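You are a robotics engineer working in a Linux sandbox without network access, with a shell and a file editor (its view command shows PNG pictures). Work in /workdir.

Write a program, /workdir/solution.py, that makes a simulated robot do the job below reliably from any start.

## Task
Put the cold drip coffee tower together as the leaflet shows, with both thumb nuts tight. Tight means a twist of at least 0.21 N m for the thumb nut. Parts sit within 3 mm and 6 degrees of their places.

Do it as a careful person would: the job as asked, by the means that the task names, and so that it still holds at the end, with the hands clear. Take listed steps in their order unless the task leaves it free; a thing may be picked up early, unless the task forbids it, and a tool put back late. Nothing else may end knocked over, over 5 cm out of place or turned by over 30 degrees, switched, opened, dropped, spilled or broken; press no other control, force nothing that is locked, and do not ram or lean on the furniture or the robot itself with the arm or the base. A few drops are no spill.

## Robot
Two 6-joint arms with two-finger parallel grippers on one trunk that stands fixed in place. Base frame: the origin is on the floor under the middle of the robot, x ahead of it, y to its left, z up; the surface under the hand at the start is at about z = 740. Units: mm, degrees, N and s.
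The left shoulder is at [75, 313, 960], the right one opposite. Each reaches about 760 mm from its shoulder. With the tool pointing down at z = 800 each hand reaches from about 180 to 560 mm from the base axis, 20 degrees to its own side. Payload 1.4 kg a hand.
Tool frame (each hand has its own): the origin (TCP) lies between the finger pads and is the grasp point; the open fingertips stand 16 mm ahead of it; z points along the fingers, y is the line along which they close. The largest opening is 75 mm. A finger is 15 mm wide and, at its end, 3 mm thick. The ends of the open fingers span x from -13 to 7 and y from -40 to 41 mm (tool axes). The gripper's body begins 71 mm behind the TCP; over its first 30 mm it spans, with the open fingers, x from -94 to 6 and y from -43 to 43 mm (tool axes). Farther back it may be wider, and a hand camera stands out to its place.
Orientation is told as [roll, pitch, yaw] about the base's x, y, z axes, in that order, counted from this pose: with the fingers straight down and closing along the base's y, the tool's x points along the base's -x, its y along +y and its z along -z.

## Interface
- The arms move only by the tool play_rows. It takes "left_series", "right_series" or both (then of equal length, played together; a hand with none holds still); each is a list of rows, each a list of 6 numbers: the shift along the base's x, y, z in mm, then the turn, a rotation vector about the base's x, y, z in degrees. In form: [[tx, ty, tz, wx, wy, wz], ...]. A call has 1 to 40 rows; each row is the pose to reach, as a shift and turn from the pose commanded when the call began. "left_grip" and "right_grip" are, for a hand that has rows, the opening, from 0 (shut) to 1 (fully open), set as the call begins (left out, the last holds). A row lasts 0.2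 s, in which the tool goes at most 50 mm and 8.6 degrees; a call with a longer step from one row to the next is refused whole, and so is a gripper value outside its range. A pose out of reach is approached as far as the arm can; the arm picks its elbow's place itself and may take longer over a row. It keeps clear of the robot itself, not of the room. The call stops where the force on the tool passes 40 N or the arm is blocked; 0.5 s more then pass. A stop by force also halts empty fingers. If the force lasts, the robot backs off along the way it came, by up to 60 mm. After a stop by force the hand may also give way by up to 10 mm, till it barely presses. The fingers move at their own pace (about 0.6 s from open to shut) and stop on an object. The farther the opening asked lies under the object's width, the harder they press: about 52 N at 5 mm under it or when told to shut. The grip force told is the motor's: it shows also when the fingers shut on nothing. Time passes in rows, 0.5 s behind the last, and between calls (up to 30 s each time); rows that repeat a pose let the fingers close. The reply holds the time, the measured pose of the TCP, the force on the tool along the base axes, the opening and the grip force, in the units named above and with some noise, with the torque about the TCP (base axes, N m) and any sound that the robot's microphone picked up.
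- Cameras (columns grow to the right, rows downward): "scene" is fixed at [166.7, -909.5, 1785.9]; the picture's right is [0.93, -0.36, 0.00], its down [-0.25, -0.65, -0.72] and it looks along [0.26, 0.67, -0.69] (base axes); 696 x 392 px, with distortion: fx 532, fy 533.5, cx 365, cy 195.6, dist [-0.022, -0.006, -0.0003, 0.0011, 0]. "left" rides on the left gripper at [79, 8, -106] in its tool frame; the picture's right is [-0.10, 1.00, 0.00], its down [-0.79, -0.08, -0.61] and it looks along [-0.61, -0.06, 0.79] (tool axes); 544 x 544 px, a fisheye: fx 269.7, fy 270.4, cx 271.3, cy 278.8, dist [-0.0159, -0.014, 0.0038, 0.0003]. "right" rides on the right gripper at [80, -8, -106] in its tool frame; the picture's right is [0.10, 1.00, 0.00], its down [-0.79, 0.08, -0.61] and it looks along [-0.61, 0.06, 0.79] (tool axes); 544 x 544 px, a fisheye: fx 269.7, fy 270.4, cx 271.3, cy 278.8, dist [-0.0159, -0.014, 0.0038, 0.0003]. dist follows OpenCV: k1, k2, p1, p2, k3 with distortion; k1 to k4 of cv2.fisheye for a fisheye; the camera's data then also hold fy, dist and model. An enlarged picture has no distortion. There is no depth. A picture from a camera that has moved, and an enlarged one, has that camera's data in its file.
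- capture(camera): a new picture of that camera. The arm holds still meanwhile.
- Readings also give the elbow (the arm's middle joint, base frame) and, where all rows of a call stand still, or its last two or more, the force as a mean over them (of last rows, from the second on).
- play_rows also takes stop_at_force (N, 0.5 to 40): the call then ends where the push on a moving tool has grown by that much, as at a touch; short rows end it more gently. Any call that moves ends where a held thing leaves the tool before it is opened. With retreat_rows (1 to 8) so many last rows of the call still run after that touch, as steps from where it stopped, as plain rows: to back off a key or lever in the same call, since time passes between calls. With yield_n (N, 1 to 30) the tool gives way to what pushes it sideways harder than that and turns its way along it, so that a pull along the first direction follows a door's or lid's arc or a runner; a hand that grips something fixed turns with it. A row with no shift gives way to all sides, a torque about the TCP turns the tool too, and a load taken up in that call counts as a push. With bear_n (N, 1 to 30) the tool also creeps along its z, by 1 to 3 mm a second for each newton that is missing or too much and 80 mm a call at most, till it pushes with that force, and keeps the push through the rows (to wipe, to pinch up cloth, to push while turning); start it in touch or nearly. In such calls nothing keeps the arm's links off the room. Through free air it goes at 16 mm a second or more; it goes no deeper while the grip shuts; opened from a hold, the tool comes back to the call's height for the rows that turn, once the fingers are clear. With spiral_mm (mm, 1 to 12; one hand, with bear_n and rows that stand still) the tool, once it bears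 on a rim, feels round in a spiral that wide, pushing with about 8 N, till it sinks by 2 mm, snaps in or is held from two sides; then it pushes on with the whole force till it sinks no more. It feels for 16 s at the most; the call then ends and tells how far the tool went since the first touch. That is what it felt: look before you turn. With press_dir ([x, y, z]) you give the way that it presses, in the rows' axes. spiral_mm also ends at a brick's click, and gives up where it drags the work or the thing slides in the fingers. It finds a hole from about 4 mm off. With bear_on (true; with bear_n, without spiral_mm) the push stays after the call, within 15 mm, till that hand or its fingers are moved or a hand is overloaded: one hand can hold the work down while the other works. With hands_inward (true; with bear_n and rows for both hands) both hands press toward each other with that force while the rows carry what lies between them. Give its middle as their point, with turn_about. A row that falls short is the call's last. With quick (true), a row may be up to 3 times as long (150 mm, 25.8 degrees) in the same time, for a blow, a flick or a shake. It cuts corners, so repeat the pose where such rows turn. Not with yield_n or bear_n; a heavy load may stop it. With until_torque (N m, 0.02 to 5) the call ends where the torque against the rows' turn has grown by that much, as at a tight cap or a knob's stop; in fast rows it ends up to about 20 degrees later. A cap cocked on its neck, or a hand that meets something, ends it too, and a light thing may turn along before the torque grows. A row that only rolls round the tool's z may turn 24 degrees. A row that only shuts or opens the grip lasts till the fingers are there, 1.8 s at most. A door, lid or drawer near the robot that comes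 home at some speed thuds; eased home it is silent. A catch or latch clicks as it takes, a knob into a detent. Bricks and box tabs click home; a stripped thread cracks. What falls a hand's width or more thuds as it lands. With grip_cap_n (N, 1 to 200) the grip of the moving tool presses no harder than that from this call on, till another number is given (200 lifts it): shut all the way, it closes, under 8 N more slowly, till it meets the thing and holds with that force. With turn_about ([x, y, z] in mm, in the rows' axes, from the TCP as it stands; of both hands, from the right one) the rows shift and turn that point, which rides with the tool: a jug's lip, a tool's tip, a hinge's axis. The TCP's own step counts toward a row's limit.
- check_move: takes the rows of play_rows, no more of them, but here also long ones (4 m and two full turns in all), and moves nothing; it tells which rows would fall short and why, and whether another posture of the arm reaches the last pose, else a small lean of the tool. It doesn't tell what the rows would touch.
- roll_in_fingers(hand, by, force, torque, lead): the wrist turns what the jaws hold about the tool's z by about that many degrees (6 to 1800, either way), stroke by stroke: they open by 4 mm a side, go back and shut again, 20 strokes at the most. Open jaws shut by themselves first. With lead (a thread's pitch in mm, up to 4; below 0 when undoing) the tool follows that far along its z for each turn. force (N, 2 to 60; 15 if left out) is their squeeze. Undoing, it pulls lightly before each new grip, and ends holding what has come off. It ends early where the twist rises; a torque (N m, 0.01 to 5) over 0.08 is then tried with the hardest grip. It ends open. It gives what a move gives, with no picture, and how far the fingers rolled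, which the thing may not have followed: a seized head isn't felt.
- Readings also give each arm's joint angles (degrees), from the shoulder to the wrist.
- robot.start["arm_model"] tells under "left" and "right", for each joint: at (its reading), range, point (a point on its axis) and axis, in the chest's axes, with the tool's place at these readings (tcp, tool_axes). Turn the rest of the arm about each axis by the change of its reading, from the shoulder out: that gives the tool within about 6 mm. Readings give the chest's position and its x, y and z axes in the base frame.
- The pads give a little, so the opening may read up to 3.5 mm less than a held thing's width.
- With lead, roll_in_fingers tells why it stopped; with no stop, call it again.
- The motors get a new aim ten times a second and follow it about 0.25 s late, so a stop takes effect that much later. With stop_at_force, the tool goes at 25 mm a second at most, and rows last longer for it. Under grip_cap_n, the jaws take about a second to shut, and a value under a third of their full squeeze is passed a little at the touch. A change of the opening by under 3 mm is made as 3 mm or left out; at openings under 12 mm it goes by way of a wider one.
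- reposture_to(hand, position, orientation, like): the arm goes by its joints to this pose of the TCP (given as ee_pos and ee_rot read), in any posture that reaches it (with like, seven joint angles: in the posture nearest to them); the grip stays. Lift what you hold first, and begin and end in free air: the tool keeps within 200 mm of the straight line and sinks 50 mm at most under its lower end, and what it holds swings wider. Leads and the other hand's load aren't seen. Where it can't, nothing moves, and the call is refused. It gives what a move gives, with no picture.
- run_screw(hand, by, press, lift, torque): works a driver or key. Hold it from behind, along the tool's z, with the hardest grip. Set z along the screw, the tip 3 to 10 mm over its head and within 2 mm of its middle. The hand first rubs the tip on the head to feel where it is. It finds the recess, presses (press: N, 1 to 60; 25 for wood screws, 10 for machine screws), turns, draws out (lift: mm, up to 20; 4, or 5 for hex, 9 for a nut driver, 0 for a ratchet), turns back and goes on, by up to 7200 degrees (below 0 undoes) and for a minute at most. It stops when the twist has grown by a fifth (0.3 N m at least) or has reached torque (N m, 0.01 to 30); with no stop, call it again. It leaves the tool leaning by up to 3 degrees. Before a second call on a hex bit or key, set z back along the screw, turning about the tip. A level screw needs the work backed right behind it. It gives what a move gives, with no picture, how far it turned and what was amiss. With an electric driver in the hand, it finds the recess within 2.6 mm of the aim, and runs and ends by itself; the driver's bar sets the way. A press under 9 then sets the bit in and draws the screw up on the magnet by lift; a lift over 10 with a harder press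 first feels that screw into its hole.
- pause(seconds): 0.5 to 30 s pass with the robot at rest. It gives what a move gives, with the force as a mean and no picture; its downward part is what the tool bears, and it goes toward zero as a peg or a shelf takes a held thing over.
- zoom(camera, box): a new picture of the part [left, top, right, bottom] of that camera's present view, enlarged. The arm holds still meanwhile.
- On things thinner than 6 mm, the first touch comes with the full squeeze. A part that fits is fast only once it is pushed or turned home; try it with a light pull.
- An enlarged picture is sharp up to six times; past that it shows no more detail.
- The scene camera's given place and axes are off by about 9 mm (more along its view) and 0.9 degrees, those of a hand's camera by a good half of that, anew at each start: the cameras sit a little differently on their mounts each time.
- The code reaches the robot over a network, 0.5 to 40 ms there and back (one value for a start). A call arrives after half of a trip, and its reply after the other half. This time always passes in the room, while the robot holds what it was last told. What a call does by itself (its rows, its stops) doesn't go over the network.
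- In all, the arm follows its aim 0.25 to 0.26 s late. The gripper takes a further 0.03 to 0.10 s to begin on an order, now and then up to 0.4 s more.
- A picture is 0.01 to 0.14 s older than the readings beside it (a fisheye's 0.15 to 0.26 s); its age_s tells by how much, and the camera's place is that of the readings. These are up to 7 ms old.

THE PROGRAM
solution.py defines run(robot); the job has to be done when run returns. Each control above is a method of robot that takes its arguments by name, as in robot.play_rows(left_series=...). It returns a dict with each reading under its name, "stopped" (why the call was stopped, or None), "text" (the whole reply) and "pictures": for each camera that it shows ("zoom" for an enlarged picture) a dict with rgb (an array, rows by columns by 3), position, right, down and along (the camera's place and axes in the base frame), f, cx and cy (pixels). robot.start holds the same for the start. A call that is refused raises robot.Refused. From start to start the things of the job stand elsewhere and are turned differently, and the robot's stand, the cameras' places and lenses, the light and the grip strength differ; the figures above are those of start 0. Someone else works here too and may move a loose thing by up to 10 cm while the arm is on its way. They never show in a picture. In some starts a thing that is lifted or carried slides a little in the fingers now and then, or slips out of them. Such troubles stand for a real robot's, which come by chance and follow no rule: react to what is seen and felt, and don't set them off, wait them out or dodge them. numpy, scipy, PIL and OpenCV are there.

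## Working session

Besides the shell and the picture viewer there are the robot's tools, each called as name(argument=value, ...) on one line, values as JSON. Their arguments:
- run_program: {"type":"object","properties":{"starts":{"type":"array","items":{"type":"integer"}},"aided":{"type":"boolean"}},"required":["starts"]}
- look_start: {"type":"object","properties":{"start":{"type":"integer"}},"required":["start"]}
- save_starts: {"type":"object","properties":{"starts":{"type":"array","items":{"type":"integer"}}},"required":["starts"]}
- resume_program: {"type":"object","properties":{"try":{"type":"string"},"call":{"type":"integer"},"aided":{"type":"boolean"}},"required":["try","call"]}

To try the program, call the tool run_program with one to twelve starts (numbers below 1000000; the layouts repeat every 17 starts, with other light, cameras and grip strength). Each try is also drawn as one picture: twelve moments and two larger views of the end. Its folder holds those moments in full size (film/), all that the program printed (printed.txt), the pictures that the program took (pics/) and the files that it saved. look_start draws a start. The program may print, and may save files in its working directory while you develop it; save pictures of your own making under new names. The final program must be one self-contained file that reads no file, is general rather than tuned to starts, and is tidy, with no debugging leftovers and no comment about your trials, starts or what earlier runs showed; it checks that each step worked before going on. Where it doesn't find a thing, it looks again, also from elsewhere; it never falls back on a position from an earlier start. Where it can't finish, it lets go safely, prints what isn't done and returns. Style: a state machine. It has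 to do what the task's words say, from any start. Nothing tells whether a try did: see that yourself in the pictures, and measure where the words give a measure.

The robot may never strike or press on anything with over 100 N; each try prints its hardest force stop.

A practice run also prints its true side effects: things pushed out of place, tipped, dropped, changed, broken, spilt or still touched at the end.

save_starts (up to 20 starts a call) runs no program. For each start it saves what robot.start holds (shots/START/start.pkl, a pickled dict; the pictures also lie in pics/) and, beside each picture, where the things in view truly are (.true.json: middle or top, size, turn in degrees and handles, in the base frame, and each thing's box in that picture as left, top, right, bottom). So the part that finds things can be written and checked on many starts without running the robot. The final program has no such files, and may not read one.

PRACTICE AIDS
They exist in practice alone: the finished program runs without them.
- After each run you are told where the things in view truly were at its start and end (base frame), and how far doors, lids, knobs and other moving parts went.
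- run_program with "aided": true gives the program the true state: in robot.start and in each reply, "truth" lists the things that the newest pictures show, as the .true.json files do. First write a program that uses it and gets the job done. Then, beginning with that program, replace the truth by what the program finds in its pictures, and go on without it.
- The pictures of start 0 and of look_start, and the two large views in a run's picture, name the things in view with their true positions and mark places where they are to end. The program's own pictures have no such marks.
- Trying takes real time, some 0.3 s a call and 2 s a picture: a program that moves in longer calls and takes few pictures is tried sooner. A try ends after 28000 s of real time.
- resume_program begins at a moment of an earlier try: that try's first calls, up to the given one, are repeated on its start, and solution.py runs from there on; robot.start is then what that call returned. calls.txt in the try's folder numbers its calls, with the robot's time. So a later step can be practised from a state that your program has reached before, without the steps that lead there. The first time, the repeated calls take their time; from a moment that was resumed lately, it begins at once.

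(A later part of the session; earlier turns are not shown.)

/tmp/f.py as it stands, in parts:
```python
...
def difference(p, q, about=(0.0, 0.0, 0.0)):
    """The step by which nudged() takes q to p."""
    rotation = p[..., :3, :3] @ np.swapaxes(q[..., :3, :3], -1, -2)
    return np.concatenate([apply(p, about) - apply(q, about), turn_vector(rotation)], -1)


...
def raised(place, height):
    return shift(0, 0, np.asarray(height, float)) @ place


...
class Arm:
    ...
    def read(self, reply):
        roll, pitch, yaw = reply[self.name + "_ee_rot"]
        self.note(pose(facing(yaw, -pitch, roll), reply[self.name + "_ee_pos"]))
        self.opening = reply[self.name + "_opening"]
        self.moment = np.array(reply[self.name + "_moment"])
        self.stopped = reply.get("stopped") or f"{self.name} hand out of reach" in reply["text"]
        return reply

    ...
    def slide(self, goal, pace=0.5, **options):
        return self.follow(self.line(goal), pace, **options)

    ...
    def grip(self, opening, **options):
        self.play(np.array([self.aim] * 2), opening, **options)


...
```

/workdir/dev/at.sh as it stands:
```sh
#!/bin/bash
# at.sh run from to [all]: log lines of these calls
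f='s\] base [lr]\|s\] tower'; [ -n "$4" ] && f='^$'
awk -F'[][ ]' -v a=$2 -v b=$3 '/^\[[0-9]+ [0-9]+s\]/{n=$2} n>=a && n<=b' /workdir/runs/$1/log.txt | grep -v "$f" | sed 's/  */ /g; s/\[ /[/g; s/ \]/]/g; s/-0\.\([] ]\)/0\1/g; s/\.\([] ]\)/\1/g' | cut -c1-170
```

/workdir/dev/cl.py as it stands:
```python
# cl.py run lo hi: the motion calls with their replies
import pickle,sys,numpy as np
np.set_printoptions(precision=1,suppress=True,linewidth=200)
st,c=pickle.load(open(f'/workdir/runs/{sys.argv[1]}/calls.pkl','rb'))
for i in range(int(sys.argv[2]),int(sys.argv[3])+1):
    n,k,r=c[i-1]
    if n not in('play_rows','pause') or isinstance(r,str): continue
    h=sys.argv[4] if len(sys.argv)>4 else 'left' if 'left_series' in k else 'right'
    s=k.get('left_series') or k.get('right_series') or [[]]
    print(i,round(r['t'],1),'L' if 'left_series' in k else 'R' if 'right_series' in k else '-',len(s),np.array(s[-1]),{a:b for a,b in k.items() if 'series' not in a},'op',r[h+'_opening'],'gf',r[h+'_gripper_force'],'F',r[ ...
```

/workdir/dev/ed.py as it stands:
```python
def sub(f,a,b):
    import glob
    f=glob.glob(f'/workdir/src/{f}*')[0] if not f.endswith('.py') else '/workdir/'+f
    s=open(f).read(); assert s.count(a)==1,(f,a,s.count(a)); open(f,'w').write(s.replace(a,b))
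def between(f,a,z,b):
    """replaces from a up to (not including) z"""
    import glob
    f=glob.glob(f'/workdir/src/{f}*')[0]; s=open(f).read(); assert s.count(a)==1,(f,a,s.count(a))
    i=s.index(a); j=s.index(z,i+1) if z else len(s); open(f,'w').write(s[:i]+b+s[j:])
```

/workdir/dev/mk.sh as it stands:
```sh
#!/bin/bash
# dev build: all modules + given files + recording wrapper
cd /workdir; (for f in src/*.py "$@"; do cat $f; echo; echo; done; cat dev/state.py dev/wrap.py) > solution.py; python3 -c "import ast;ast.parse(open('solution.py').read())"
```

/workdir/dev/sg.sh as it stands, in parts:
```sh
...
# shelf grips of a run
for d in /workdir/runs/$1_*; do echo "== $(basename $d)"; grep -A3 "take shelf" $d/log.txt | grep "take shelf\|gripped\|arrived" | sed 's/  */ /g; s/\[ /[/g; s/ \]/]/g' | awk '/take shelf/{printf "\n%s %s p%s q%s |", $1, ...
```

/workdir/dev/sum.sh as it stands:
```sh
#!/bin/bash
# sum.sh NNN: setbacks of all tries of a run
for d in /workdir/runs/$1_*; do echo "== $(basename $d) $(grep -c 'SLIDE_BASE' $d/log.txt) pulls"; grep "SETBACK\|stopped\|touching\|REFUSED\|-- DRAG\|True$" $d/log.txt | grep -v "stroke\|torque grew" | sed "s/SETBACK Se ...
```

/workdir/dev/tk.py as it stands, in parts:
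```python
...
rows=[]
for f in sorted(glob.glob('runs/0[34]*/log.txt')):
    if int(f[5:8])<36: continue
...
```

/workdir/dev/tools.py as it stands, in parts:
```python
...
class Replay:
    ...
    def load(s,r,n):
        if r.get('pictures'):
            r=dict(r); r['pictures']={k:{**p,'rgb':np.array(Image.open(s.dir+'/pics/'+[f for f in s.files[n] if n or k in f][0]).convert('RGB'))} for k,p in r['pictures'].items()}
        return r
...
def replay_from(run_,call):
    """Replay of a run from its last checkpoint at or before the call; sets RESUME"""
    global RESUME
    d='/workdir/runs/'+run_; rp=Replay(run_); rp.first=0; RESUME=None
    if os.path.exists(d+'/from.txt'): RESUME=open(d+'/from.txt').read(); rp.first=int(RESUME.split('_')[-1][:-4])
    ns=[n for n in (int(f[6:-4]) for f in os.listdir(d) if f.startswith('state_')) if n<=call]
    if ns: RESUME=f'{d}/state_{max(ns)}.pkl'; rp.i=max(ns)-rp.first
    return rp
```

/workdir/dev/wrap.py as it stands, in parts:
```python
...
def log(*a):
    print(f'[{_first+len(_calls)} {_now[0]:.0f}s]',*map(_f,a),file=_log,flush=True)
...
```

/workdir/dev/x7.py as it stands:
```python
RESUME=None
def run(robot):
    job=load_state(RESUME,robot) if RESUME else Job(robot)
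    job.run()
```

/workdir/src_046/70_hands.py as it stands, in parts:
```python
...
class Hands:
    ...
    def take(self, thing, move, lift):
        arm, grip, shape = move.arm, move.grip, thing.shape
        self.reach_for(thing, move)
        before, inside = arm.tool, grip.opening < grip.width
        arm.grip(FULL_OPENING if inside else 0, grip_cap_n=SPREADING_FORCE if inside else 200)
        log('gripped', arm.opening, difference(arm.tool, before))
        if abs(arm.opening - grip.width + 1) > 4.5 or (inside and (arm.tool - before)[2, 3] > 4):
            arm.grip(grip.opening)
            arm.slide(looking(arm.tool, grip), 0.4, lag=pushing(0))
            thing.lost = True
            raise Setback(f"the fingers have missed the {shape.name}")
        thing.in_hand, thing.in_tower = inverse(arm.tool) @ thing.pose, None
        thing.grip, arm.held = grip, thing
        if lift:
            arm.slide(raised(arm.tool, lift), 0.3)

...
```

```bash
cd /workdir && cat > dev/so.py <<'E'
# so.py runs...: the opening over time for each shelf hold
import pickle,sys,glob,re,numpy as np
for pat in sys.argv[1:]:
  for d in sorted(glob.glob(f'/workdir/runs/{pat}*')):
    st,c=pickle.load(open(d+'/calls.pkl','rb')); L=open(d+'/log.txt').read().split('\n')
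    try: f0=int(open(d+'/from.txt').read().split('_')[-1][:-4])
    except: f0=0
    for j,l in enumerate(L):
        if 'take shelf' not in l: continue
        g=[x for x in L[j+1:j+6] if 'gripped' in x]
        if not g: continue
        h=l.split()[4]; p=l.split()[6]; n=int(g[0][1:].split()[0])-f0; out=[]; t0=c[n-1][2]['t']
        for nm,k,r in c[n-1:]:
            if nm!='play_rows': continue
            if out and h+'_grip' in k: break
            out.append((r['t']-t0,r[h+'_opening']))
        o=np.array(out); o2=o[o[:,1]<40] if (o[:,1]<40).any() else o
        nums=lambda x:[float(v) for v in re.findall(r'-?\d+\.?\d*',x)]
        dz=nums([x for x in L[j+1:j+6] if 'arrived' in x][0].split('arrived')[1])[2]-nums(g[0].split('gripped')[1])[3]
        hs=[]
        for x in L[j+1:]:
            if '-- CHECK' in x or '-- CHOOSE' in x: break
            if '] held [' in x: hs.append(nums(x.split('] [')[2])[2])
        print(d[-11:].replace('_start','/'),h[0],p,'op0',c[n-2][2][h+'_opening'],np.interp([0,2,10,20,40],o2[:,0],o2[:,1]).round(1),f'end {o[-1,0]:.0f}s {o[-1,1]}','depth',(9.5-11*np.sin(np.radians(float(p)))+dz+np.cumsum(hs)).round(1))
E
python3 dev/so.py 044 045 046 047
```

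```text
044/51 l 22.0 op0 13.3 [24.8 24.8 25.2 25.2 25.6] end 55s 25.9 depth [7.4 6.7]
044/51 l 30.0 op0 13.3 [25.2 25.2 25.4 25.6 26.1] end 79s 27.4 depth [4.6 5.  4.5 4.6 4.5]
044/54 l 22.0 op0 13.2 [27.1 27.1 27.1 27.4 27.7] end 60s 28.1 depth [4.4 4.3 4.4]
044/54 l 30.0 op0 13.5 [26.4 26.6 27.  27.1 27.4] end 33s 27.4 depth [4.7 4.1]
044/55 l 22.0 op0 13.1 [24.1 24.1 24.3 24.5 24.8] end 52s 25.0 depth [3.4 2.5 1.7]
044/56 l 22.0 op0 12.7 [25.  25.  25.1 25.4 25.7] end 54s 26.0 depth [5.8 4.8]
044/56 l 36.0 op0 13.3 [27.  27.  27.4 27.6 29.5] end 53s 75.0 depth [1.8 1.9 1.  1. ]
044/67 l 22.0 op0 12.9 [28.4 28.4 28.4 28.4 28.7] end 64s 29.0 depth [5.4 4.4 4.8 4.7 4.2]
044/67 l 30.0 op0 13.2 [24.8 25.1 25.1 25.5 26.1] end 56s 26.7 depth [4.4 4.4 4.  4.1]
044/84 l 22.0 op0 12.5 [25.5 25.5 25.7 26.  26.5] end 55s 27.1 depth [6.9 6.5]
044/84 l 30.0 op0 13.2 [26.2 26.2 26.4 27.2 27.7] end 56s 28.2 depth [5.7 5.9 5.9]
045/55 l 22.0 op0 13.1 [29.1 29.1 29.1 29.2 29.2] end 56s 29.2 depth [3.7 3.  3.1 3.3 3. ]
045/55 l 30.0 op0 12.6 [26.2 26.3 26.5 26.9 28.6] end 78s 28.7 depth [2.1 1.9]
045/58 l 22.0 op0 13.3 [27.7 27.7 27.7 27.7 28.1] end 52s 28.1 depth [4.  5.2 5. ]
045/58 l 30.0 op0 12.9 [27.  27.  27.  27.4 28.1] end 51s 28.5 depth [2.6 2.6 3.1 2.7 2.7]
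045/64 l 22.0 op0 12.6 [26.6 26.6 26.9 27.2 27.7] end 63s 28.3 depth [2.8 3.1 3.  3.1 2.8]
045/64 l 22.0 op0 13.4 [27.7 27.7 28.  28.3 28.3] end 30s 28.3 depth [4.9 4.4]
045/71 l 22.0 op0 12.6 [26.5 26.7 26.8 27.1 27.5] end 50s 27.7 depth [4.  3.3 3.9]
045/71 l 30.0 op0 13.2 [24.1 24.1 24.4 24.8 25.2] end 44s 25.4 depth [5.5 4.9]
045/73 l 22.0 op0 13.0 [25.6 25.6 25.9 25.9 26.3] end 47s 26.6 depth [5.5 4.8]
045/73 l 36.0 op0 13.0 [74.9 74.9 74.9 74.9 74.9] end 0s 74.9 depth []
045/73 l 22.0 op0 12.2 [27.4 27.4 27.4 27.7 28.1] end 45s 28.1 depth [5.6 5.1]
045/76 l 22.0 op0 13.5 [26.  26.  26.4 26.5 27. ] end 74s 28.1 depth [7.1 6.5 6.7 6.9 6. ]
045/76 l 30.0 op0 12.7 [26.5 26.5 26.8 27.  27.8] end 43s 29.4 depth [4.5 4.5]
046/52 l 22.0 op0 13.3 [27.6 27.7 27.9 28.1 28.3] end 57s 28.4 depth [6.3 6.3]
046/52 l 30.0 op0 12.6 [29.5 29.5 29.5 29.5 29.7] end 38s 29.7 depth [4.3 4.3]
046/53 l 22.0 op0 12.5 [25.8 25.9 26.  26.2 26.2] end 17s 26.2 depth [6.6]
046/53 l 22.0 op0 13.0 [24.9 24.9 25.2 25.3 26. ] end 62s 26.6 depth [4.2 4.5 4.1 4.3]
046/53 l 36.0 op0 12.6 [25.8 29.7 31.2 31.4 31.4] end 75s 31.5 depth [-1.8 -1.3 -0.8]
046/57 l 30.0 op0 12.6 [26.2 26.2 26.4 26.6 27.4] end 57s 28.1 depth [5.  4.8]
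046/57 l 30.0 op0 13.4 [26.2 26.3 26.5 26.7 27.4] end 38s 27.4 depth [3.7 3.1]
046/60 l 22.0 op0 12.4 [26.8 26.8 27.2 27.2 27.6] end 64s 28.0 depth [4.6 3.8 3.1 3.4 3.6]
046/60 l 36.0 op0 12.8 [29.2 29.2 29.2 29.2 29.6] end 52s 29.6 depth [2.1 2.1 2.3 1.9 1.8]
046/61 r 30.0 op0 13.0 [29.2 29.2 29.2 29.2 29.2] end 62s 29.2 depth [3.9 4.  4.1 4.1]
046/61 l 36.0 op0 12.7 [24.6 24.6 24.7 25.1 25.7] end 73s 26.7 depth [3.4 3.1 3.8 3.2 2.9]
046/81 l 22.0 op0 12.5 [28.9 28.9 28.9 28.9 29.3] end 44s 29.3 depth [3.8 3.8]
046/81 l 22.0 op0 13.3 [26.2 26.2 26.3 26.6 27.3] end 42s 27.4 depth [4. 4.]
047/62 l 22.0 op0 13.4 [29.5 29.5 29.8 29.8 29.8] end 53s 29.8 depth [5.4 5.1 4.9 4.7]
047/62 l 30.0 op0 12.7 [29.  29.  29.  29.  29.3] end 56s 29.3 depth [3.7 4.3 4.  4.3 4. ]
047/63 l 22.0 op0 13.4 [29.4 29.4 29.4 29.4 29.5] end 53s 29.5 depth [5.2 5.6 5.5 5.6]
047/63 l 30.0 op0 13.3 [25.1 25.1 25.4 25.6 26.1] end 51s 26.5 depth [4.9 4.3 4. ]
047/65 l 22.0 op0 12.9 [27.3 27.3 27.6 27.6 28.3] end 33s 28.3 depth [5.7 5.2]
047/65 r 30.0 op0 13.3 [28.  28.  28.1 28.3 28.3] end 18s 74.9 depth [2.9]
047/66 l 22.0 op0 13.3 [26.1 26.1 26.3 26.5 26.9] end 52s 27.3 depth [5.6 5.2 5.1]
047/66 l 30.0 op0 13.4 [29.3 29.3 29.4 29.4 29.4] end 36s 29.4 depth [4.  3.9]
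047/68 l 22.0 op0 13.2 [24.6 24.6 24.7 24.9 25.3] end 58s 25.5 depth [6.8 6.2 5.8 6. ]
047/68 l 30.0 op0 12.5 [28.4 28.8 29.  29.  29. ] end 39s 75.0 depth [2.9 2.8 2.8]
047/93 l 22.0 op0 12.7 [26.4 26.4 26.5 26.9 27.4] end 64s 28.1 depth [7.2 6.7 6.1 6.3]
047/93 l 30.0 op0 12.5 [28.1 28.1 28.3 28.6 28.8] end 24s 74.9 depth [2.1 1.8]
```

```bash
cd /workdir; grep -h "let go" -B30 runs/04[4-7]*/log.txt >/dev/null; for d in runs/04[4-7]*; do awk -v d=$(basename $d) '/take shelf/{s=1} s&&/gripped/{o=$4} s&&/let go/{$1="";$2="";printf "%s %s %s\n",d,o,$0; s=0}' $d/log.txt; done | sed 's/  */ /g;s/_start/\//' | awk '{x=$0; gsub(/[][]/," ",x); split(x,a," "); if (sqrt(a[5]^2+a[6]^2+a[7]^2)>4) print}'
```

```text
044/51 24.8 let go [ 1.6 -2.1 6.4 -0.4 -0.4 0.1]
044/51 25.2 let go [ 1. -0.1 5.4 -0.2 -0.4 0.1]
044/54 26.4 let go [-0.6 -0.6 4.5 -0.1 -0.2 -0. ]
044/55 24.1 let go [ 0.7 -0.8 9.8 -0.4 -0.2 0. ]
044/56 25.0 let go [ 1.2 -2.2 6.3 -0.5 -0.5 0.1]
044/56 54.6 let go [-2. -0.9 -3.6 -0.2 0.3 0.3]
044/67 28.4 let go [-0.7 0.1 5.7 0. -0.4 -0. ]
044/67 24.8 let go [ 2. -1.1 7.5 -0.5 -0.6 -0. ]
044/84 25.5 let go [ 2. -0.4 4.5 -0.4 -0.4 -0.1]
044/84 26.2 let go [ 2.6 -1.4 5.3 -0.6 -0.7 -0. ]
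045/55 29.1 let go [ 0.1 -0.1 6.6 -0.2 -0.3 -0. ]
045/58 27.7 let go [ 1.4 -1.7 6.8 -0.3 -0.4 0.2]
045/58 27.0 let go [-0.6 1.1 4.9 -0.1 -0.2 -0.1]
045/64 26.6 let go [ 1.1 -1.2 6.7 -0.7 -0.7 -0.1]
045/64 27.7 let go [ 0.1 -0.4 6.6 -0.2 -0.4 -0.1]
045/71 26.5 let go [ 0.6 -1. 6. -0.2 -0.3 0.1]
045/73 25.6 let go [ 0.9 -1.7 6.1 -0.3 -0.4 0.4]
045/76 26.0 let go [ 0.8 -0.7 5.8 -0.1 -0.4 0.1]
045/76 26.5 let go [ 1.1 -1.8 8.4 -0.4 -0.3 -0.2]
046/52 27.6 let go [ 3.2 -0.9 6.4 -0.3 -0.5 0. ]
046/52 29.5 let go [ 0.7 -0.5 6.9 0. -0.5 0.3]
046/53 25.8 let go [ 1.7 1. 5.7 0.5 -0.7 -0. ]
046/53 24.9 let go [ 0.2 -0.4 4.6 -0.4 -0.2 0.1]
046/57 26.2 let go [ 1.2 0.1 4.7 -0.2 -0.2 0.2]
046/57 26.2 let go [ 1.5 0.1 6.9 -0.3 -0.5 0.2]
046/60 26.8 let go [ 1.2 -1.6 4.7 -0.9 -0.6 0. ]
046/60 29.2 let go [ 1.9 -1.2 7.4 -0.2 -0.5 0.2]
046/61 29.2 let go [ 3.3 0.2 2.7 0.4 -0.6 -0.2]
046/81 28.9 let go [ 2.6 -2.3 6.2 -0.7 -0.4 0.3]
047/62 29.0 let go [-0.5 -0.3 7.6 -0.7 -0.3 -0. ]
047/63 29.4 let go [ 1.3 -1.3 4.4 -0.5 -0.5 0.2]
047/63 25.1 let go [ 0.2 -1.8 5.5 -0.4 -0.4 -0.2]
047/65 27.3 let go [ 1.6 -1.7 7.1 -0.4 -0.9 0.1]
047/66 26.1 let go [ 2.1 -2.8 6.7 -0.8 -0.3 0.1]
047/66 29.3 let go [ 1.8 -2.7 6.2 0.1 -0.7 0.4]
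047/68 24.6 let go [ 1.6 -1.9 4.9 -0.5 -0.5 0.2]
047/68 55.0 let go [ 1.2 -0.4 4.7 0.2 -0.5 0. ]
047/93 26.4 let go [-0.1 -2.4 5.2 -0.5 -0.3 -0.1]
```

```bash
cd /workdir && python3 - <<'E'
exec(open('/workdir/dev/ed.py').read())
sub('70',"""        before, inside = arm.tool, grip.opening < grip.width
        arm.grip(""","""        inside = grip.opening < grip.width
        if inside:  # down to what the shelf lies on: a shallow grip in the hole does not last
            before = arm.tool  # dev
            arm.slide(raised(arm.tool, -8), 0.2)
            log('touched', difference(arm.tool, before), arm.force)
        before = arm.tool
        arm.grip(""")
sub('70',"(inside and (arm.tool - before)[2, 3] > 4)","(inside and (arm.tool - before)[2, 3] > 3)")
sub('dev/so.py',"""-nums(g[0].split('gripped')[1])[3]
""","""-nums(g[0].split('gripped')[1])[3]-sum(nums(x.split('touched')[1])[2] for x in L[j+1:j+6] if 'touched' in x)
""")
E
grep "pull [lr]\|expected" -A0 runs/047_start93/log.txt runs/047_start65/log.txt | grep -v "^--" | cut -c6-140; grep -B1 -- "-- CHOOSE" runs/047_start93/log.txt | grep "base" | head -4;  grep -B1 -- "-- CHOOSE" runs/047_start65/log.txt | grep "base" | head -3; bash dev/at.sh 047_start65 873 909; bash dev/at.sh 047_start68 865 880; sed -n 125,274p src/55_grips.py | sed -n '/def drag/,/def by_rests/p'
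```

```text
047_start93/log.txt:[118 36s] pull left 1 [ 492.7 -166.4   89.5] [ 330.8 -169.   169.6]
047_start93/log.txt:[132 94s] expected [ 319.2 -171.8] 169.63
047_start93/log.txt:[155 119s] pull left -1 [ 310.3 -122.7 -167.8] [ 298.8 -145.2  171.3]
047_start93/log.txt:[169 139s] expected [ 301.5 -143.5] 171.34
047_start93/log.txt:[192 163s] pull left 1 [ 297.5 -146.8  178.9] [296.4   1.9 103.1]
047_start93/log.txt:[206 185s] expected [296.4   2.4] 103.13
047_start65/log.txt:[141 93s] pull left -1 [ 468.3 -228.9    0.5] [ 328.2 -179.2  -18.8]
047_start65/log.txt:[156 117s] expected [ 334.  -173.9] -18.77
047_start65/log.txt:[179 140s] pull left 1 [ 341.3 -145.2    4.6] [ 278.  -153.5   -2. ]
047_start65/log.txt:[193 160s] expected [ 274.7 -154.8] -1.95
047_start65/log.txt:[216 183s] pull left -1 [ 277.3 -159.4    5.3] [323.    0.1 -87.6]
047_start65/log.txt:[230 205s] expected [322.3   2.1] -87.58
[153 114s] base right 0.73 1.0 [ 310.3 -122.7  192.2] [ 0.1 -1.1  0.5  0.5  0.1 -0. ]
[190 159s] base right 0.72 0.99 [ 297.5 -146.8  178.9] [ 0.4 -0.4  0.2  0.3  0.1 -0.1]
[227 206s] base right 0.6 1.0 [294.7  -3.7 105.1] [ 1.5 -1.4 -5.6  1.5 -0.3  1. ]
[177 136s] base right 0.65 0.96 [ 341.3 -145.2    4.6] [ 0.3 -0.5  0.6  0.2  0.2 -0.1]
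[214 178s] base right 0.76 0.94 [ 277.3 -159.4    5.3] [-0.4 -0.9  0.4  0.2 -0.1  0. ]
[251 224s] base right 0.66 1.0 [321.8  -6.9 -88.3] [ 1.   1.5  0.8 -0.3  0.3  0.3]
[873 668s] over [0.81, 0.77] [0.93, 0.94] [-0.6 -0.7 0.5 0 0.2] [-1 2.6 2.3 -0.6 -0.3]
[873 668s] check sleeve 0.81 [-0.6 0.3 0] 0.2
[873 668s] -- CHOOSE
[873 668s] -- DRAG
[873 668s] drag [662.3 -47.9 754.1] [37.0, -88.0] [574.7 -84.6 748.1]
[874 671s] got clear right 9.74 23.09
[879 676s] take shelf right pitch 37.0 0.79 0.94 [3.2 0.9 -3.7 0.1 0.6 0.2] [28.9 69.5 51.4 16.2 1.4 -82.2]
[884 683s] touching [-6.4 -2.6 -10.9 -1.3 1.8 -0.3] [-2 -0.4 -0.9 -0.2 0.8 0]
[885 684s] arrived [-2.5 -0.4 -0.9 -0.2 1.1 -0.2]
[887 692s] -- CHOOSE
[887 692s] -- SEARCH
[909 702s] found shelf 0.85 [596.9 -73.3 750.5] 0.22
[909 702s] -- CHOOSE
[909 702s] -- TAKE
[909 702s] move shelf 5.68 [596.9 -73.3 754.4] 0.22 to [322.1 -7.8 946] 0.0 False
[865 682s] over [0.8, 0.78] [0.93, 0.93] [-0.1 -0.8 0.4 0.4 -0.5] [-1.1 1.7 1.5 -0.8 -0.2]
[865 682s] check sleeve 0.8 [-0.3 -0.4 -0.2] 0.29
[865 682s] -- CHOOSE
[865 682s] -- DRAG
[865 682s] drag [697 327.4 754.1] [46.0, 88.0] [601.2 323.3 748.2]
[870 690s] take shelf left pitch 46.0 0.8 0.86 [3.2 0.9 -6.1 0.2 -0.5 -0.8] [-2.7 67.6 56.4 17.2 -4.2 81.3]
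[874 696s] touching [-8.4 -3.4 -11.2 -0.4 2.3 -0.3] [-2.1 -1 -2.3 -0.1 0.4 -0.1]
[875 697s] arrived [-2.7 -1.6 -3.7 -0.3 0.5 -0.1]
[877 705s] -- CHOOSE
[877 705s] -- SEARCH
    def drag(self, thing):
        """The cheapest move that pulls a shelf toward an arm, as far as the way is free, or None."""
        room, moves = self.room, []
        arm = min(room.arms, key=lambda arm: norm(arm.stand - thing.middle))
        outward = unit((thing.middle - arm.stand) * [1, 1, 0])
        passed = thing.middle - outward * np.arange(20, 100, 5)[:, None]
        others = np.vstack([apply(other.pose, other.shape.skin) for other in room.standing([thing])])
        free = ((norm((passed[:, None] - others)[..., :2]).min(1) > 40)
                & (room.floor(passed, 10) < thing.middle[2] - 1))
        if not free[0]:
            return None
        goal = Goal(shift(passed[np.cumprod(free).sum() - 1] - thing.middle) @ thing.pose)
        space = Space(room, arm, HOOK_OPENING, [thing], alone=True)
        for pitch, roll in grid(range(34, 67, 3), [-88, 88, -75, 75]):
            grip = hook(heading(outward @ thing.pose[:3, :3]), pitch, roll)
            take, put = thing.pose @ grip.pose, goal.pose @ grip.pose
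            joints = arm.solve(np.array([looking(take, grip), take @ shift(grip.retreat), take, put]))
            if joint_room(joints).min() > 1 and space.gaps(joints).min() > 4:
                cost = strain(joints).max() + grip.cost + self.SETTING_DOWN
                moves.append(Move(cost, arm, grip, take, put, goal))
        return min(moves, key=first, default=None)

    def carry_on(self, arm, goals):
        """The cheapest move that brings what the hand holds, as it holds it, to one of the goals."""
        thing = arm.held
        grip = thing.grip._replace(pose=inverse(thing.in_hand))
        goals = [goal._replace(arms=[arm], grips=[grip]) for goal in goals
                 if arm in (goal.arms or [arm])]
        return self.best_move({(arm, grip.name): (0, arm.tool, grip)},
                              [(goal, self.holds(thing, goal)) for goal in goals])

    def put_away(self, arm):
        """A move that sets down what the hand holds: at a rest, or else just as it hangs there."""
        thing, shape = arm.held, arm.held.shape
        moves, space = [], Space(self.room, arm, thing.grip.opening, [thing], alone=True)
        for spot in self.free_spots(thing):
            for pitch in range(0, 61, 10):
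                axes = facing(heading(spot - arm.stand), pitch) @ thing.in_hand[:3, :3]
                goal = Goal(on_table(shape, spot, axes), then=shift(spot))
                tool = goal.pose @ inverse(thing.in_hand)
                joints = arm.solve(np.array([tool, raised(tool, goal.lift)]))
                if joint_room(joints).min() > 1 and space.gaps(joints).min() > 2:
                    cost = strain(joints).max() + apply(goal.pose, shape.middle)[2] - TABLE
                    moves.append(Move(cost, arm, thing.grip._replace(pose=inverse(thing.in_hand)),
                                      arm.tool, tool, goal))
        return self.carry_on(arm, self.rests(thing)) or min(moves, key=first, default=None)
```

```bash
cd /workdir && python3 dev/final.py /tmp/f.py && bash dev/mk.sh dev/x7.py
```

```text
undefined set()
never used set() set() set() set()
3020 lines; 0 over 110
```

run_program(starts=[82,110,85,69,70,78])

```text
start 82: the program ran to its end; ended at 1387 s after 1384 calls; force stops 1, the hardest at 40 N; side effects: none; picture: runs/048_start82/film.png
truly, at the start (base frame, mm): dripper base middle [478.0, -218.0, 853.0], turned -178.0 degrees; pillar sleeve middle [477.0, 123.0, 791.0], turned -103.0 degrees; pillar sleeve middle [470.0, -520.0, 791.0], turned -90.0 degrees; dripper shelf middle [669.0, -33.0, 754.0], turned -88.0 degrees; pillar sleeve middle [462.0, 55.0, 791.0], turned -103.0 degrees; pillar sleeve middle [470.0, -450.0, 791.0], turned -90.0 degrees; dripper shelf middle [539.0, 94.0, 754.0], turned 87.0 degrees; small carafe middle [560.0, -385.0, 781.0], turned -90.0 degrees; filter cup middle [684.0, -519.0, 776.0], turned 67.0 degrees; coffee sieve middle [466.0, -351.0, 772.0], turned -109.0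 degrees; dripper tank middle [686.0, -263.0, 768.0], turned -5.0 degrees; knobbed lid middle [560.0, -576.0, 760.0], turned 140.0 degrees; thumb nut middle [421.0, 16.0, 756.0], turned -165.0 degrees; thumb nut middle [525.0, -451.0, 756.0], turned -14.0 degrees; dripper cup board middle [570.0, -450.0, 753.0], turned -90.0 degrees
truly, at the end (base frame, mm): dripper base middle [456.0, -229.0, 853.0], turned 98.0 degrees; pillar sleeve middle [446.0, -158.0, 805.0], turned -139.0 degrees; pillar sleeve middle [446.0, -158.0, 903.0], turned 64.0 degrees; dripper shelf middle [546.0, -245.0, 746.0], turned 98.0 degrees; pillar sleeve middle [467.0, -301.0, 805.0], turned -113.0 degrees; pillar sleeve middle [467.0, -300.0, 903.0], turned -161.0 degrees; dripper shelf middle [456.0, -229.0, 854.0], turned 98.0 degrees; small carafe middle [456.0, -229.0, 795.0], turned -66.0 degrees; filter cup middle [455.0, -229.0, 866.0], turned 132.0 degrees; coffee sieve middle [455.0, -229.0, 888.0], turned -46.0 degrees; dripper tank middle [686.0, -263.0, 768.0], turned -5.0 degrees; knobbed lid middle [560.0, -576.0, 760.0], turned 140.0 degrees; thumb nut middle [412.0, 241.0, 748.0], turned -76.0 degrees; thumb nut middle [525.0, -450.0, 756.0], turned -14.0 degrees; dripper cup board middle [571.0, -450.0, 753.0], turned -90.0 degrees
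Not done: shelf (the shelf has slipped out of the fingers)
Not done: thumb nut (the shelf has slipped out of the fingers)
Not done: thumb nut (the shelf has slipped out of the fingers)
Not done: tank (the shelf has slipped out of the fingers)
Not done: lid (the shelf has slipped out of the fingers)

start 110: the program ran to its end; ended at 1880 s after 1907 calls; force stops 0; side effects: none; picture: runs/048_start110/film.png
truly, at the start (base frame, mm): dripper base middle [486.0, -161.0, 853.0], turned -89.0 degrees; pillar sleeve middle [403.0, 178.0, 791.0], turned -94.0 degrees; pillar sleeve middle [424.0, -481.0, 791.0], turned -87.0 degrees; dripper shelf middle [623.0, 57.0, 754.0], turned -101.0 degrees; pillar sleeve middle [399.0, 108.0, 791.0], turned -94.0 degrees; pillar sleeve middle [420.0, -412.0, 791.0], turned -87.0 degrees; dripper shelf middle [521.0, 149.0, 754.0], turned 82.0 degrees; small carafe middle [507.0, -342.0, 781.0], turned -87.0 degrees; filter cup middle [341.0, -326.0, 766.0], turned -151.0 degrees; coffee sieve middle [504.0, -436.0, 772.0], turned 23.0 degrees; dripper tank middle [695.0, -363.0, 773.0], turned 102.0 degrees; knobbed lid middle [516.0, -525.0, 762.0], turned 39.0 degrees; thumb nut middle [422.0, 8.0, 756.0], turned -87.0 degrees; thumb nut middle [576.0, -325.0, 756.0], turned 86.0 degrees; dripper cup board middle [520.0, -407.0, 753.0], turned -87.0 degrees
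truly, at the end (base frame, mm): dripper base middle [289.0, 8.0, 853.0], turned -67.0 degrees; pillar sleeve middle [261.0, 75.0, 805.0], turned -121.0 degrees; pillar sleeve middle [318.0, -58.0, 805.0], turned 12.0 degrees; dripper shelf middle [290.0, 8.0, 952.0], turned -67.0 degrees; pillar sleeve middle [261.0, 75.0, 903.0], turned -99.0 degrees; pillar sleeve middle [318.0, -58.0, 903.0], turned -3.0 degrees; dripper shelf middle [290.0, 8.0, 854.0], turned 113.0 degrees; small carafe middle [290.0, 9.0, 795.0], turned 22.0 degrees; filter cup middle [289.0, 9.0, 866.0], turned -159.0 degrees; coffee sieve middle [289.0, 10.0, 888.0], turned 112.0 degrees; dripper tank middle [290.0, 9.0, 977.0], turned 179.0 degrees; knobbed lid middle [291.0, 9.0, 1025.0], turned 142.0 degrees; thumb nut middle [261.0, 74.0, 966.0], turned 23.0 degrees; thumb nut middle [318.0, -58.0, 966.0], turned -94.0 degrees; dripper cup board middle [520.0, -407.0, 753.0], turned -87.0 degrees; dripper frame board middle [498.0, 102.0, 753.0], turned -94.0 degrees

start 85: the program ran to its end; ended at 1813 s after 1660 calls; force stops 0; side effects: none; picture: runs/048_start85/film.png
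truly, at the start (base frame, mm): dripper base middle [457.0, -9.0, 853.0], turned 156.0 degrees; pillar sleeve middle [468.0, 311.0, 791.0], turned -89.0 degrees; pillar sleeve middle [452.0, -326.0, 791.0], turned -88.0 degrees; dripper shelf middle [708.0, 332.0, 753.0], turned 107.0 degrees; pillar sleeve middle [469.0, 241.0, 791.0], turned -89.0 degrees; pillar sleeve middle [449.0, -256.0, 791.0], turned -88.0 degrees; dripper shelf middle [569.0, 244.0, 754.0], turned -90.0 degrees; small carafe middle [560.0, -350.0, 781.0], turned -39.0 degrees; filter cup middle [541.0, -180.0, 776.0], turned -85.0 degrees; coffee sieve middle [589.0, -251.0, 772.0], turned -88.0 degrees; dripper tank middle [665.0, -160.0, 789.0], turned -121.0 degrees; knobbed lid middle [506.0, -262.0, 763.0], turned 4.0 degrees; thumb nut middle [447.0, 177.0, 756.0], turned 152.0 degrees; thumb nut middle [650.0, -234.0, 756.0], turned -11.0 degrees; dripper frame board middle [569.0, 244.0, 753.0], turned -89.0 degrees; dripper cup board middle [549.0, -253.0, 753.0], turned -88.0 degrees
truly, at the end (base frame, mm): dripper base middle [330.0, 4.0, 853.0], turned 92.0 degrees; pillar sleeve middle [328.0, 76.0, 903.0], turned -137.0 degrees; pillar sleeve middle [333.0, -68.0, 903.0], turned -40.0 degrees; dripper shelf middle [330.0, 4.0, 952.0], turned 92.0 degrees; pillar sleeve middle [328.0, 76.0, 805.0], turned 164.0 degrees; pillar sleeve middle [333.0, -68.0, 805.0], turned 16.0 degrees; dripper shelf middle [331.0, 4.0, 854.0], turned -88.0 degrees; small carafe middle [331.0, 4.0, 795.0], turned -27.0 degrees; filter cup middle [332.0, 4.0, 866.0], turned -97.0 degrees; coffee sieve middle [333.0, 5.0, 888.0], turned -54.0 degrees; dripper tank middle [331.0, 4.0, 977.0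], turned -83.0 degrees; knobbed lid middle [331.0, 5.0, 1025.0], turned 45.0 degrees; thumb nut middle [328.0, 76.0, 966.0], turned -87.0 degrees; thumb nut middle [333.0, -68.0, 966.0], turned 117.0 degrees; dripper cup board middle [549.0, -253.0, 753.0], turned -88.0 degrees; dripper frame board middle [570.0, 245.0, 753.0], turned -89.0 degrees

start 69: the program ran to its end; ended at 1601 s after 1501 calls; force stops 0; side effects: none; picture: runs/048_start69/film.png
truly, at the start (base frame, mm): dripper base middle [477.0, 40.0, 853.0], turned -44.0 degrees; pillar sleeve middle [470.0, 350.0, 791.0], turned -90.0 degrees; pillar sleeve middle [449.0, -272.0, 791.0], turned -94.0 degrees; dripper shelf middle [707.0, 300.0, 754.0], turned 84.0 degrees; pillar sleeve middle [470.0, 280.0, 791.0], turned -90.0 degrees; pillar sleeve middle [454.0, -202.0, 791.0], turned -94.0 degrees; dripper shelf middle [574.0, 310.0, 754.0], turned -113.0 degrees; small carafe middle [518.0, -188.0, 781.0], turned -162.0 degrees; filter cup middle [667.0, -235.0, 776.0], turned 94.0 degrees; coffee sieve middle [620.0, -321.0, 772.0], turned 103.0 degrees; dripper tank middle [627.0, -136.0, 789.0], turned 4.0 degrees; knobbed lid middle [537.0, -309.0, 763.0], turned 101.0 degrees; thumb nut middle [425.0, 281.0, 750.0], turned -115.0 degrees; thumb nut middle [432.0, -138.0, 756.0], turned -94.0 degrees; dripper frame board middle [570.0, 280.0, 753.0], turned -90.0 degrees; tea towel middle [152.0, -800.0, 880.0], its own corners [[-63.0, -642.0, 880.0], [-66.0, -942.0, 881.0], [357.0, -951.0, 880.0], [359.0, -651.0, 880.0]], 100% lying open
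truly, at the end (base frame, mm): dripper base middle [317.0, -6.0, 853.0], turned -93.0 degrees; pillar sleeve middle [320.0, 66.0, 903.0], turned -142.0 degrees; pillar sleeve middle [313.0, -78.0, 903.0], turned -59.0 degrees; dripper shelf middle [316.0, -6.0, 952.0], turned 87.0 degrees; pillar sleeve middle [320.0, 66.0, 805.0], turned 164.0 degrees; pillar sleeve middle [313.0, -77.0, 805.0], turned -4.0 degrees; dripper shelf middle [317.0, -6.0, 854.0], turned -93.0 degrees; small carafe middle [316.0, -5.0, 795.0], turned -173.0 degrees; filter cup middle [316.0, -5.0, 866.0], turned 99.0 degrees; coffee sieve middle [315.0, -5.0, 888.0], turned 132.0 degrees; dripper tank middle [317.0, -5.0, 977.0], turned 37.0 degrees; knobbed lid middle [318.0, -5.0, 1025.0], turned 149.0 degrees; thumb nut middle [320.0, 66.0, 966.0], turned -7.0 degrees; thumb nut middle [313.0, -78.0, 966.0], turned 64.0 degrees; dripper frame board middle [570.0, 280.0, 753.0], turned -90.0 degrees; dripper cup board middle [554.0, -210.0, 753.0], turned -94.0 degrees

start 70: the program ran to its end; ended at 1184 s after 1452 calls; force stops 0; side effects: none; picture: runs/048_start70/film.png
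truly, at the start (base frame, mm): dripper base middle [476.0, -4.0, 853.0], turned 2.0 degrees; pillar sleeve middle [447.0, 330.0, 791.0], turned -86.0 degrees; pillar sleeve middle [468.0, -272.0, 791.0], turned -91.0 degrees; dripper shelf middle [664.0, 305.0, 754.0], turned -66.0 degrees; pillar sleeve middle [453.0, 260.0, 791.0], turned -86.0 degrees; pillar sleeve middle [470.0, -202.0, 791.0], turned -91.0 degrees; dripper shelf middle [537.0, 166.0, 754.0], turned 88.0 degrees; small carafe middle [531.0, -115.0, 781.0], turned -10.0 degrees; filter cup middle [746.0, -234.0, 766.0], turned -76.0 degrees; coffee sieve middle [429.0, -327.0, 769.0], turned -176.0 degrees; dripper tank middle [697.0, -131.0, 789.0], turned 62.0 degrees; knobbed lid middle [572.0, -225.0, 763.0], turned -99.0 degrees; thumb nut middle [516.0, 401.0, 748.0], turned 78.0 degrees; thumb nut middle [445.0, -152.0, 756.0], turned 7.0 degrees; dripper frame board middle [552.0, 267.0, 753.0], turned -86.0 degrees; tea towel middle [152.0, -800.0, 880.0], its own corners [[-63.0, -642.0, 880.0], [-66.0, -942.0, 881.0], [357.0, -951.0, 880.0], [359.0, -651.0, 880.0]], 100% lying open
truly, at the end (base frame, mm): dripper base middle [311.0, -2.0, 853.0], turned -91.0 degrees; pillar sleeve middle [310.0, -74.0, 903.0], turned -144.0 degrees; pillar sleeve middle [312.0, 69.0, 805.0], turned -13.0 degrees; dripper shelf middle [278.0, 132.0, 944.0], turned 119.0 degrees; pillar sleeve middle [313.0, 70.0, 903.0], turned -157.0 degrees; pillar sleeve middle [310.0, -74.0, 805.0], turned -33.0 degrees; dripper shelf middle [311.0, -3.0, 854.0], turned 89.0 degrees; small carafe middle [311.0, -3.0, 795.0], turned -26.0 degrees; filter cup middle [310.0, -2.0, 866.0], turned -80.0 degrees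; coffee sieve middle [309.0, -2.0, 888.0], turned -43.0 degrees; dripper tank middle [697.0, -131.0, 789.0], turned 62.0 degrees; knobbed lid middle [390.0, -435.0, 756.0], turned -125.0 degrees; thumb nut middle [516.0, 401.0, 748.0], turned 78.0 degrees; thumb nut middle [445.0, -152.0, 756.0], turned 7.0 degrees; dripper frame board middle [553.0, 267.0, 753.0], turned -86.0 degrees; dripper cup board middle [570.0, -205.0, 753.0], turned -91.0 degrees
Not done: shelf (it is out of reach)
Not done: thumb nut (it is out of reach)
Not done: thumb nut (it is out of reach)
Not done: tank (it is out of reach)
Not done: lid (it is out of reach)

start 78: the program ran to its end; ended at 1811 s after 1883 calls; force stops 0; side effects: none; picture: runs/048_start78/film.png
truly, at the start (base frame, mm): dripper base middle [471.0, -251.0, 853.0], turned 12.0 degrees; pillar sleeve middle [431.0, 70.0, 791.0], turned -91.0 degrees; pillar sleeve middle [430.0, -585.0, 791.0], turned -78.0 degrees; dripper shelf middle [657.0, 90.0, 754.0], turned -132.0 degrees; pillar sleeve middle [430.0, 0.0, 791.0], turned -91.0 degrees; pillar sleeve middle [416.0, -517.0, 791.0], turned -78.0 degrees; dripper shelf middle [530.0, -2.0, 754.0], turned -92.0 degrees; small carafe middle [497.0, -372.0, 778.0], turned -154.0 degrees; filter cup middle [624.0, -579.0, 776.0], turned 119.0 degrees; coffee sieve middle [398.0, -391.0, 768.0], turned 65.0 degrees; dripper tank middle [626.0, -456.0, 789.0], turned -121.0 degrees; knobbed lid middle [529.0, -611.0, 763.0], turned -7.0 degrees; thumb nut middle [372.0, -50.0, 748.0], turned 52.0 degrees; thumb nut middle [477.0, -495.0, 756.0], turned -25.0 degrees; dripper cup board middle [514.0, -497.0, 753.0], turned -78.0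 degrees
truly, at the end (base frame, mm): dripper base middle [307.0, -8.0, 853.0], turned -95.0 degrees; pillar sleeve middle [314.0, 64.0, 805.0], turned -129.0 degrees; pillar sleeve middle [314.0, 63.0, 903.0], turned 6.0 degrees; dripper shelf middle [307.0, -9.0, 952.0], turned -95.0 degrees; pillar sleeve middle [301.0, -80.0, 805.0], turned -88.0 degrees; pillar sleeve middle [301.0, -80.0, 903.0], turned -18.0 degrees; dripper shelf middle [307.0, -8.0, 854.0], turned -95.0 degrees; small carafe middle [307.0, -9.0, 795.0], turned -155.0 degrees; filter cup middle [308.0, -7.0, 866.0], turned 138.0 degrees; coffee sieve middle [309.0, -7.0, 888.0], turned 124.0 degrees; dripper tank middle [308.0, -8.0, 977.0], turned -56.0 degrees; knobbed lid middle [308.0, -7.0, 1025.0], turned 80.0 degrees; thumb nut middle [314.0, 64.0, 966.0], turned 166.0 degrees; thumb nut middle [301.0, -80.0, 966.0], turned -175.0 degrees; dripper cup board middle [514.0, -497.0, 753.0], turned -78.0 degrees
```

```bash
cd /workdir; bash dev/sum.sh 048 | cut -c1-130; python3 dev/so.py 048; grep -h touched runs/048*/log.txt | cut -d' ' -f4- | sed 's/  */ /g' | cut -c1-22 | tr '\n' '|'
```

```text
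== 048_start110 4 pulls
[118 29s] move thumb nut 15.88 [429.2 5.1 757.2] 1.16 to [400. 399. 740.] 0.0 True
[610 480s] move filter cup 30.03 [338.8 -327.8 768.8] 70.16 to [481. -149. 756.9] 70.0 True
[732 586s] 'the sieve is not where it was') 
[996 758s] -- DRAG
[1230 961s] 'the thumb nut has not caught the thread') 
[1707 1742s] move tank 28.11 [699.5 -371.3 775.] 65.04 to [292. -354. 768.] 90.0 True
== 048_start69 2 pulls
[117 31s] move thumb nut 15.99 [437.8 -133.1 757.1] 2.24 to [400. -399. 740.] 0.0 True
[771 614s] -- DRAG
== 048_start70 2 pulls
[118 33s] move shelf 16.1 [536.1 173.2 754.] 0.27 to [343. 522. 740.] 0.0 True
[516 460s] move lid 15.86 [580.1 -216.1 762.1] 2.46 to [388. -429. 740.] 0.0 True
[539 509s] move filter cup 36.5 [757.4 -221. 768.3] 68.53 to [307. -287. 756.9] 70.0 True
[908 807s] 'the fingers have missed the shelf') 
[945 846s] 'the fingers have missed the shelf') 
[1110 1017s] 'the shelf is not to be seen on the tower') 
== 048_start78 4 pulls
[116 31s] move thumb nut 16.5 [374.6 -45.7 749.4] 0.14 to [478. 207. 740.] 0.0 True
[189 160s] stopped play_rows stopped in row 28 (left hand): the held thing left the tool; the commanded pose is now the measured o
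[189 160s] 'the left hand was stopped') 
[224 203s] stopped play_rows stopped in row 16 (left hand): the held thing left the tool; the commanded pose is now the measured o
[224 203s] 'the left hand was stopped') 
[629 521s] move filter cup 21.86 [633.8 -570.9 780.1] 0.62 to [451. -219. 740.] 0.0 True
[1016 789s] -- DRAG
[1021 797s] 'the shelf is not where it was') 
== 048_start82 3 pulls
[117 30s] move thumb nut 16.35 [419.5 6.4 756.9] 3.95 to [412. 234. 740.] 0.0 True
[594 483s] move filter cup 22.17 [671.3 -540.4 780.2] 0.72 to [460. -183. 740.] 0.0 True
[618 526s] 'the filter cup is not where it was') 
[928 737s] -- DRAG
[938 750s] touching [-6.6 -2.1 -11.4 -0.7 1.7 0.1] [-2.6 -0.6 -2. -0.2 0.9 0.1]
[1040 855s] stopped play_rows stopped in row 1 (right hand): the force on the tool passed its limit at 40 N (the readings are from
[1105 953s] 'the shelf does not go in') 
[1120 958s] 'the tower is not where it was') 
[1147 1004s] 'the base is not to be seen') 
[1171 1043s] 'the base is not to be seen') 
[1193 1078s] 'the base is not to be seen') 
[1215 1114s] 'the base is not to be seen') 
[1239 1151s] 'the base is not to be seen') 
[1261 1187s] 'the base is not to be seen') 
[1283 1226s] 'the base is not to be seen') 
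[1307 1266s] 'the base is not to be seen') 
[1331 1304s] 'the base is not to be seen') 
[1355 1343s] 'the base is not to be seen') 
[1379 1381s] 'the base is not to be seen') 
[1381 1383s] 'the shelf has slipped out of the fingers') 
== 048_start85 3 pulls
[471 447s] 'the fingers have missed the shelf') 
[873 774s] -- DRAG
[882 788s] touching [-8. -0.2 -11.9 -0.3 2.2 0.7] [-2.7 -0.1 -3.2 -0. 0.8 0.3]
48/110 l 22.0 op0 13.0 [25.5 25.8 25.9 26.  26.5] end 42s 26.5 depth [7.8 7.1 6.8]
48/110 l 30.0 op0 12.5 [28.  28.  28.  28.2 28.5] end 84s 29.8 depth [5.8 4.9 5.3 5.  4.8]
048/69 l 22.0 op0 13.6 [25.6 25.6 26.  26.4 26.7] end 52s 27.2 depth [6.8 6.4]
048/69 l 30.0 op0 13.6 [28.8 28.8 28.8 28.9 29.2] end 58s 29.2 depth [5.7 5.9 5.6 5.3]
048/70 l 22.0 op0 13.0 [26.8 26.8 26.9 27.  27. ] end 19s 27.0 depth [6.7]
048/70 l 22.0 op0 13.2 [24.2 24.2 24.4 24.7 25.3] end 81s 26.4 depth [6.  6.4 6.3 6.4 6.7]
048/70 l 36.0 op0 12.6 [32.4 32.4 32.4 32.4 32.4] end 0s 32.4 depth []
048/70 l 36.0 op0 11.8 [29.9 29.9 29.9 29.9 29.9] end 0s 29.9 depth []
048/70 l 36.0 op0 11.8 [27.2 27.2 27.4 27.5 27.7] end 82s 28.8 depth [4.5 4.4 4.3 4.6 4.1]
048/78 l 22.0 op0 13.3 [26.9 26.9 26.9 26.9 27.3] end 51s 27.3 depth [6.4 6.2 5.8 6.2 5.7]
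048/78 l 36.0 op0 12.6 [21.7 21.7 22.  22.4 22.8] end 52s 23.4 depth [7.8 7.4 7.3 7.5 7.2]
048/82 l 22.0 op0 13.3 [26.9 26.9 26.9 26.9 27.3] end 46s 27.7 depth [6.7 6.2 6.6]
048/82 r 36.0 op0 12.9 [26.9 27.5 28.  28.1 28.1] end 64s 28.1 depth [3.4 3.2 3.3 3.6]
048/82 r 22.0 op0 13.7 [22.6 22.9 23.  23.4 23.8] end 473s 74.9 depth []
048/85 l 22.0 op0 13.3 [74.9 74.9 74.9 74.9 74.9] end 0s 74.9 depth []
048/85 l 30.0 op0 12.0 [27.2 27.2 27.2 27.3 27.6] end 92s 27.9 depth [6.2 5.4 5.5 5.2]
048/85 l 30.0 op0 13.4 [27.2 27.3 27.4 27.6 27.6] end 52s 27.8 depth [5.9 5.4]
[ 1.6 -0.5 -1.6 -0.1 -|[ 1.2 -0.6 -2.7 -0.2 -|[ 1.1 0.1 -1.6 0. -0.2|[ 1.3 0.1 -4.1 -0. -0.|[ 1.2 -0.3 -1.4 -0. -0|[-0.9 -0.7 -3.4 0. -0.|[ 1.2 -0.3 -0.9 0.1 -0|[ 0.8 0.1 -2. -0. -0.1|[ 2.3 -0.2 -3.5 -0. -0|[ 0.8 0.1 -2.5 -0.1 -0|[ 1.1 -0.5 -2.8 -0. -0|[-0. 0.3 -0.9 0. 0.1 0|[ 1.8 0.7 -0.4 0.2 -0.|[-0.5 -0.7 -6.3 0.2 -0|[ 0. -0. -0.8 -0. -0. |[ 1.7 -0.4 -1.5 -0. -0|[ 0.2 -0.3 -2.1 0. 0.2|
```

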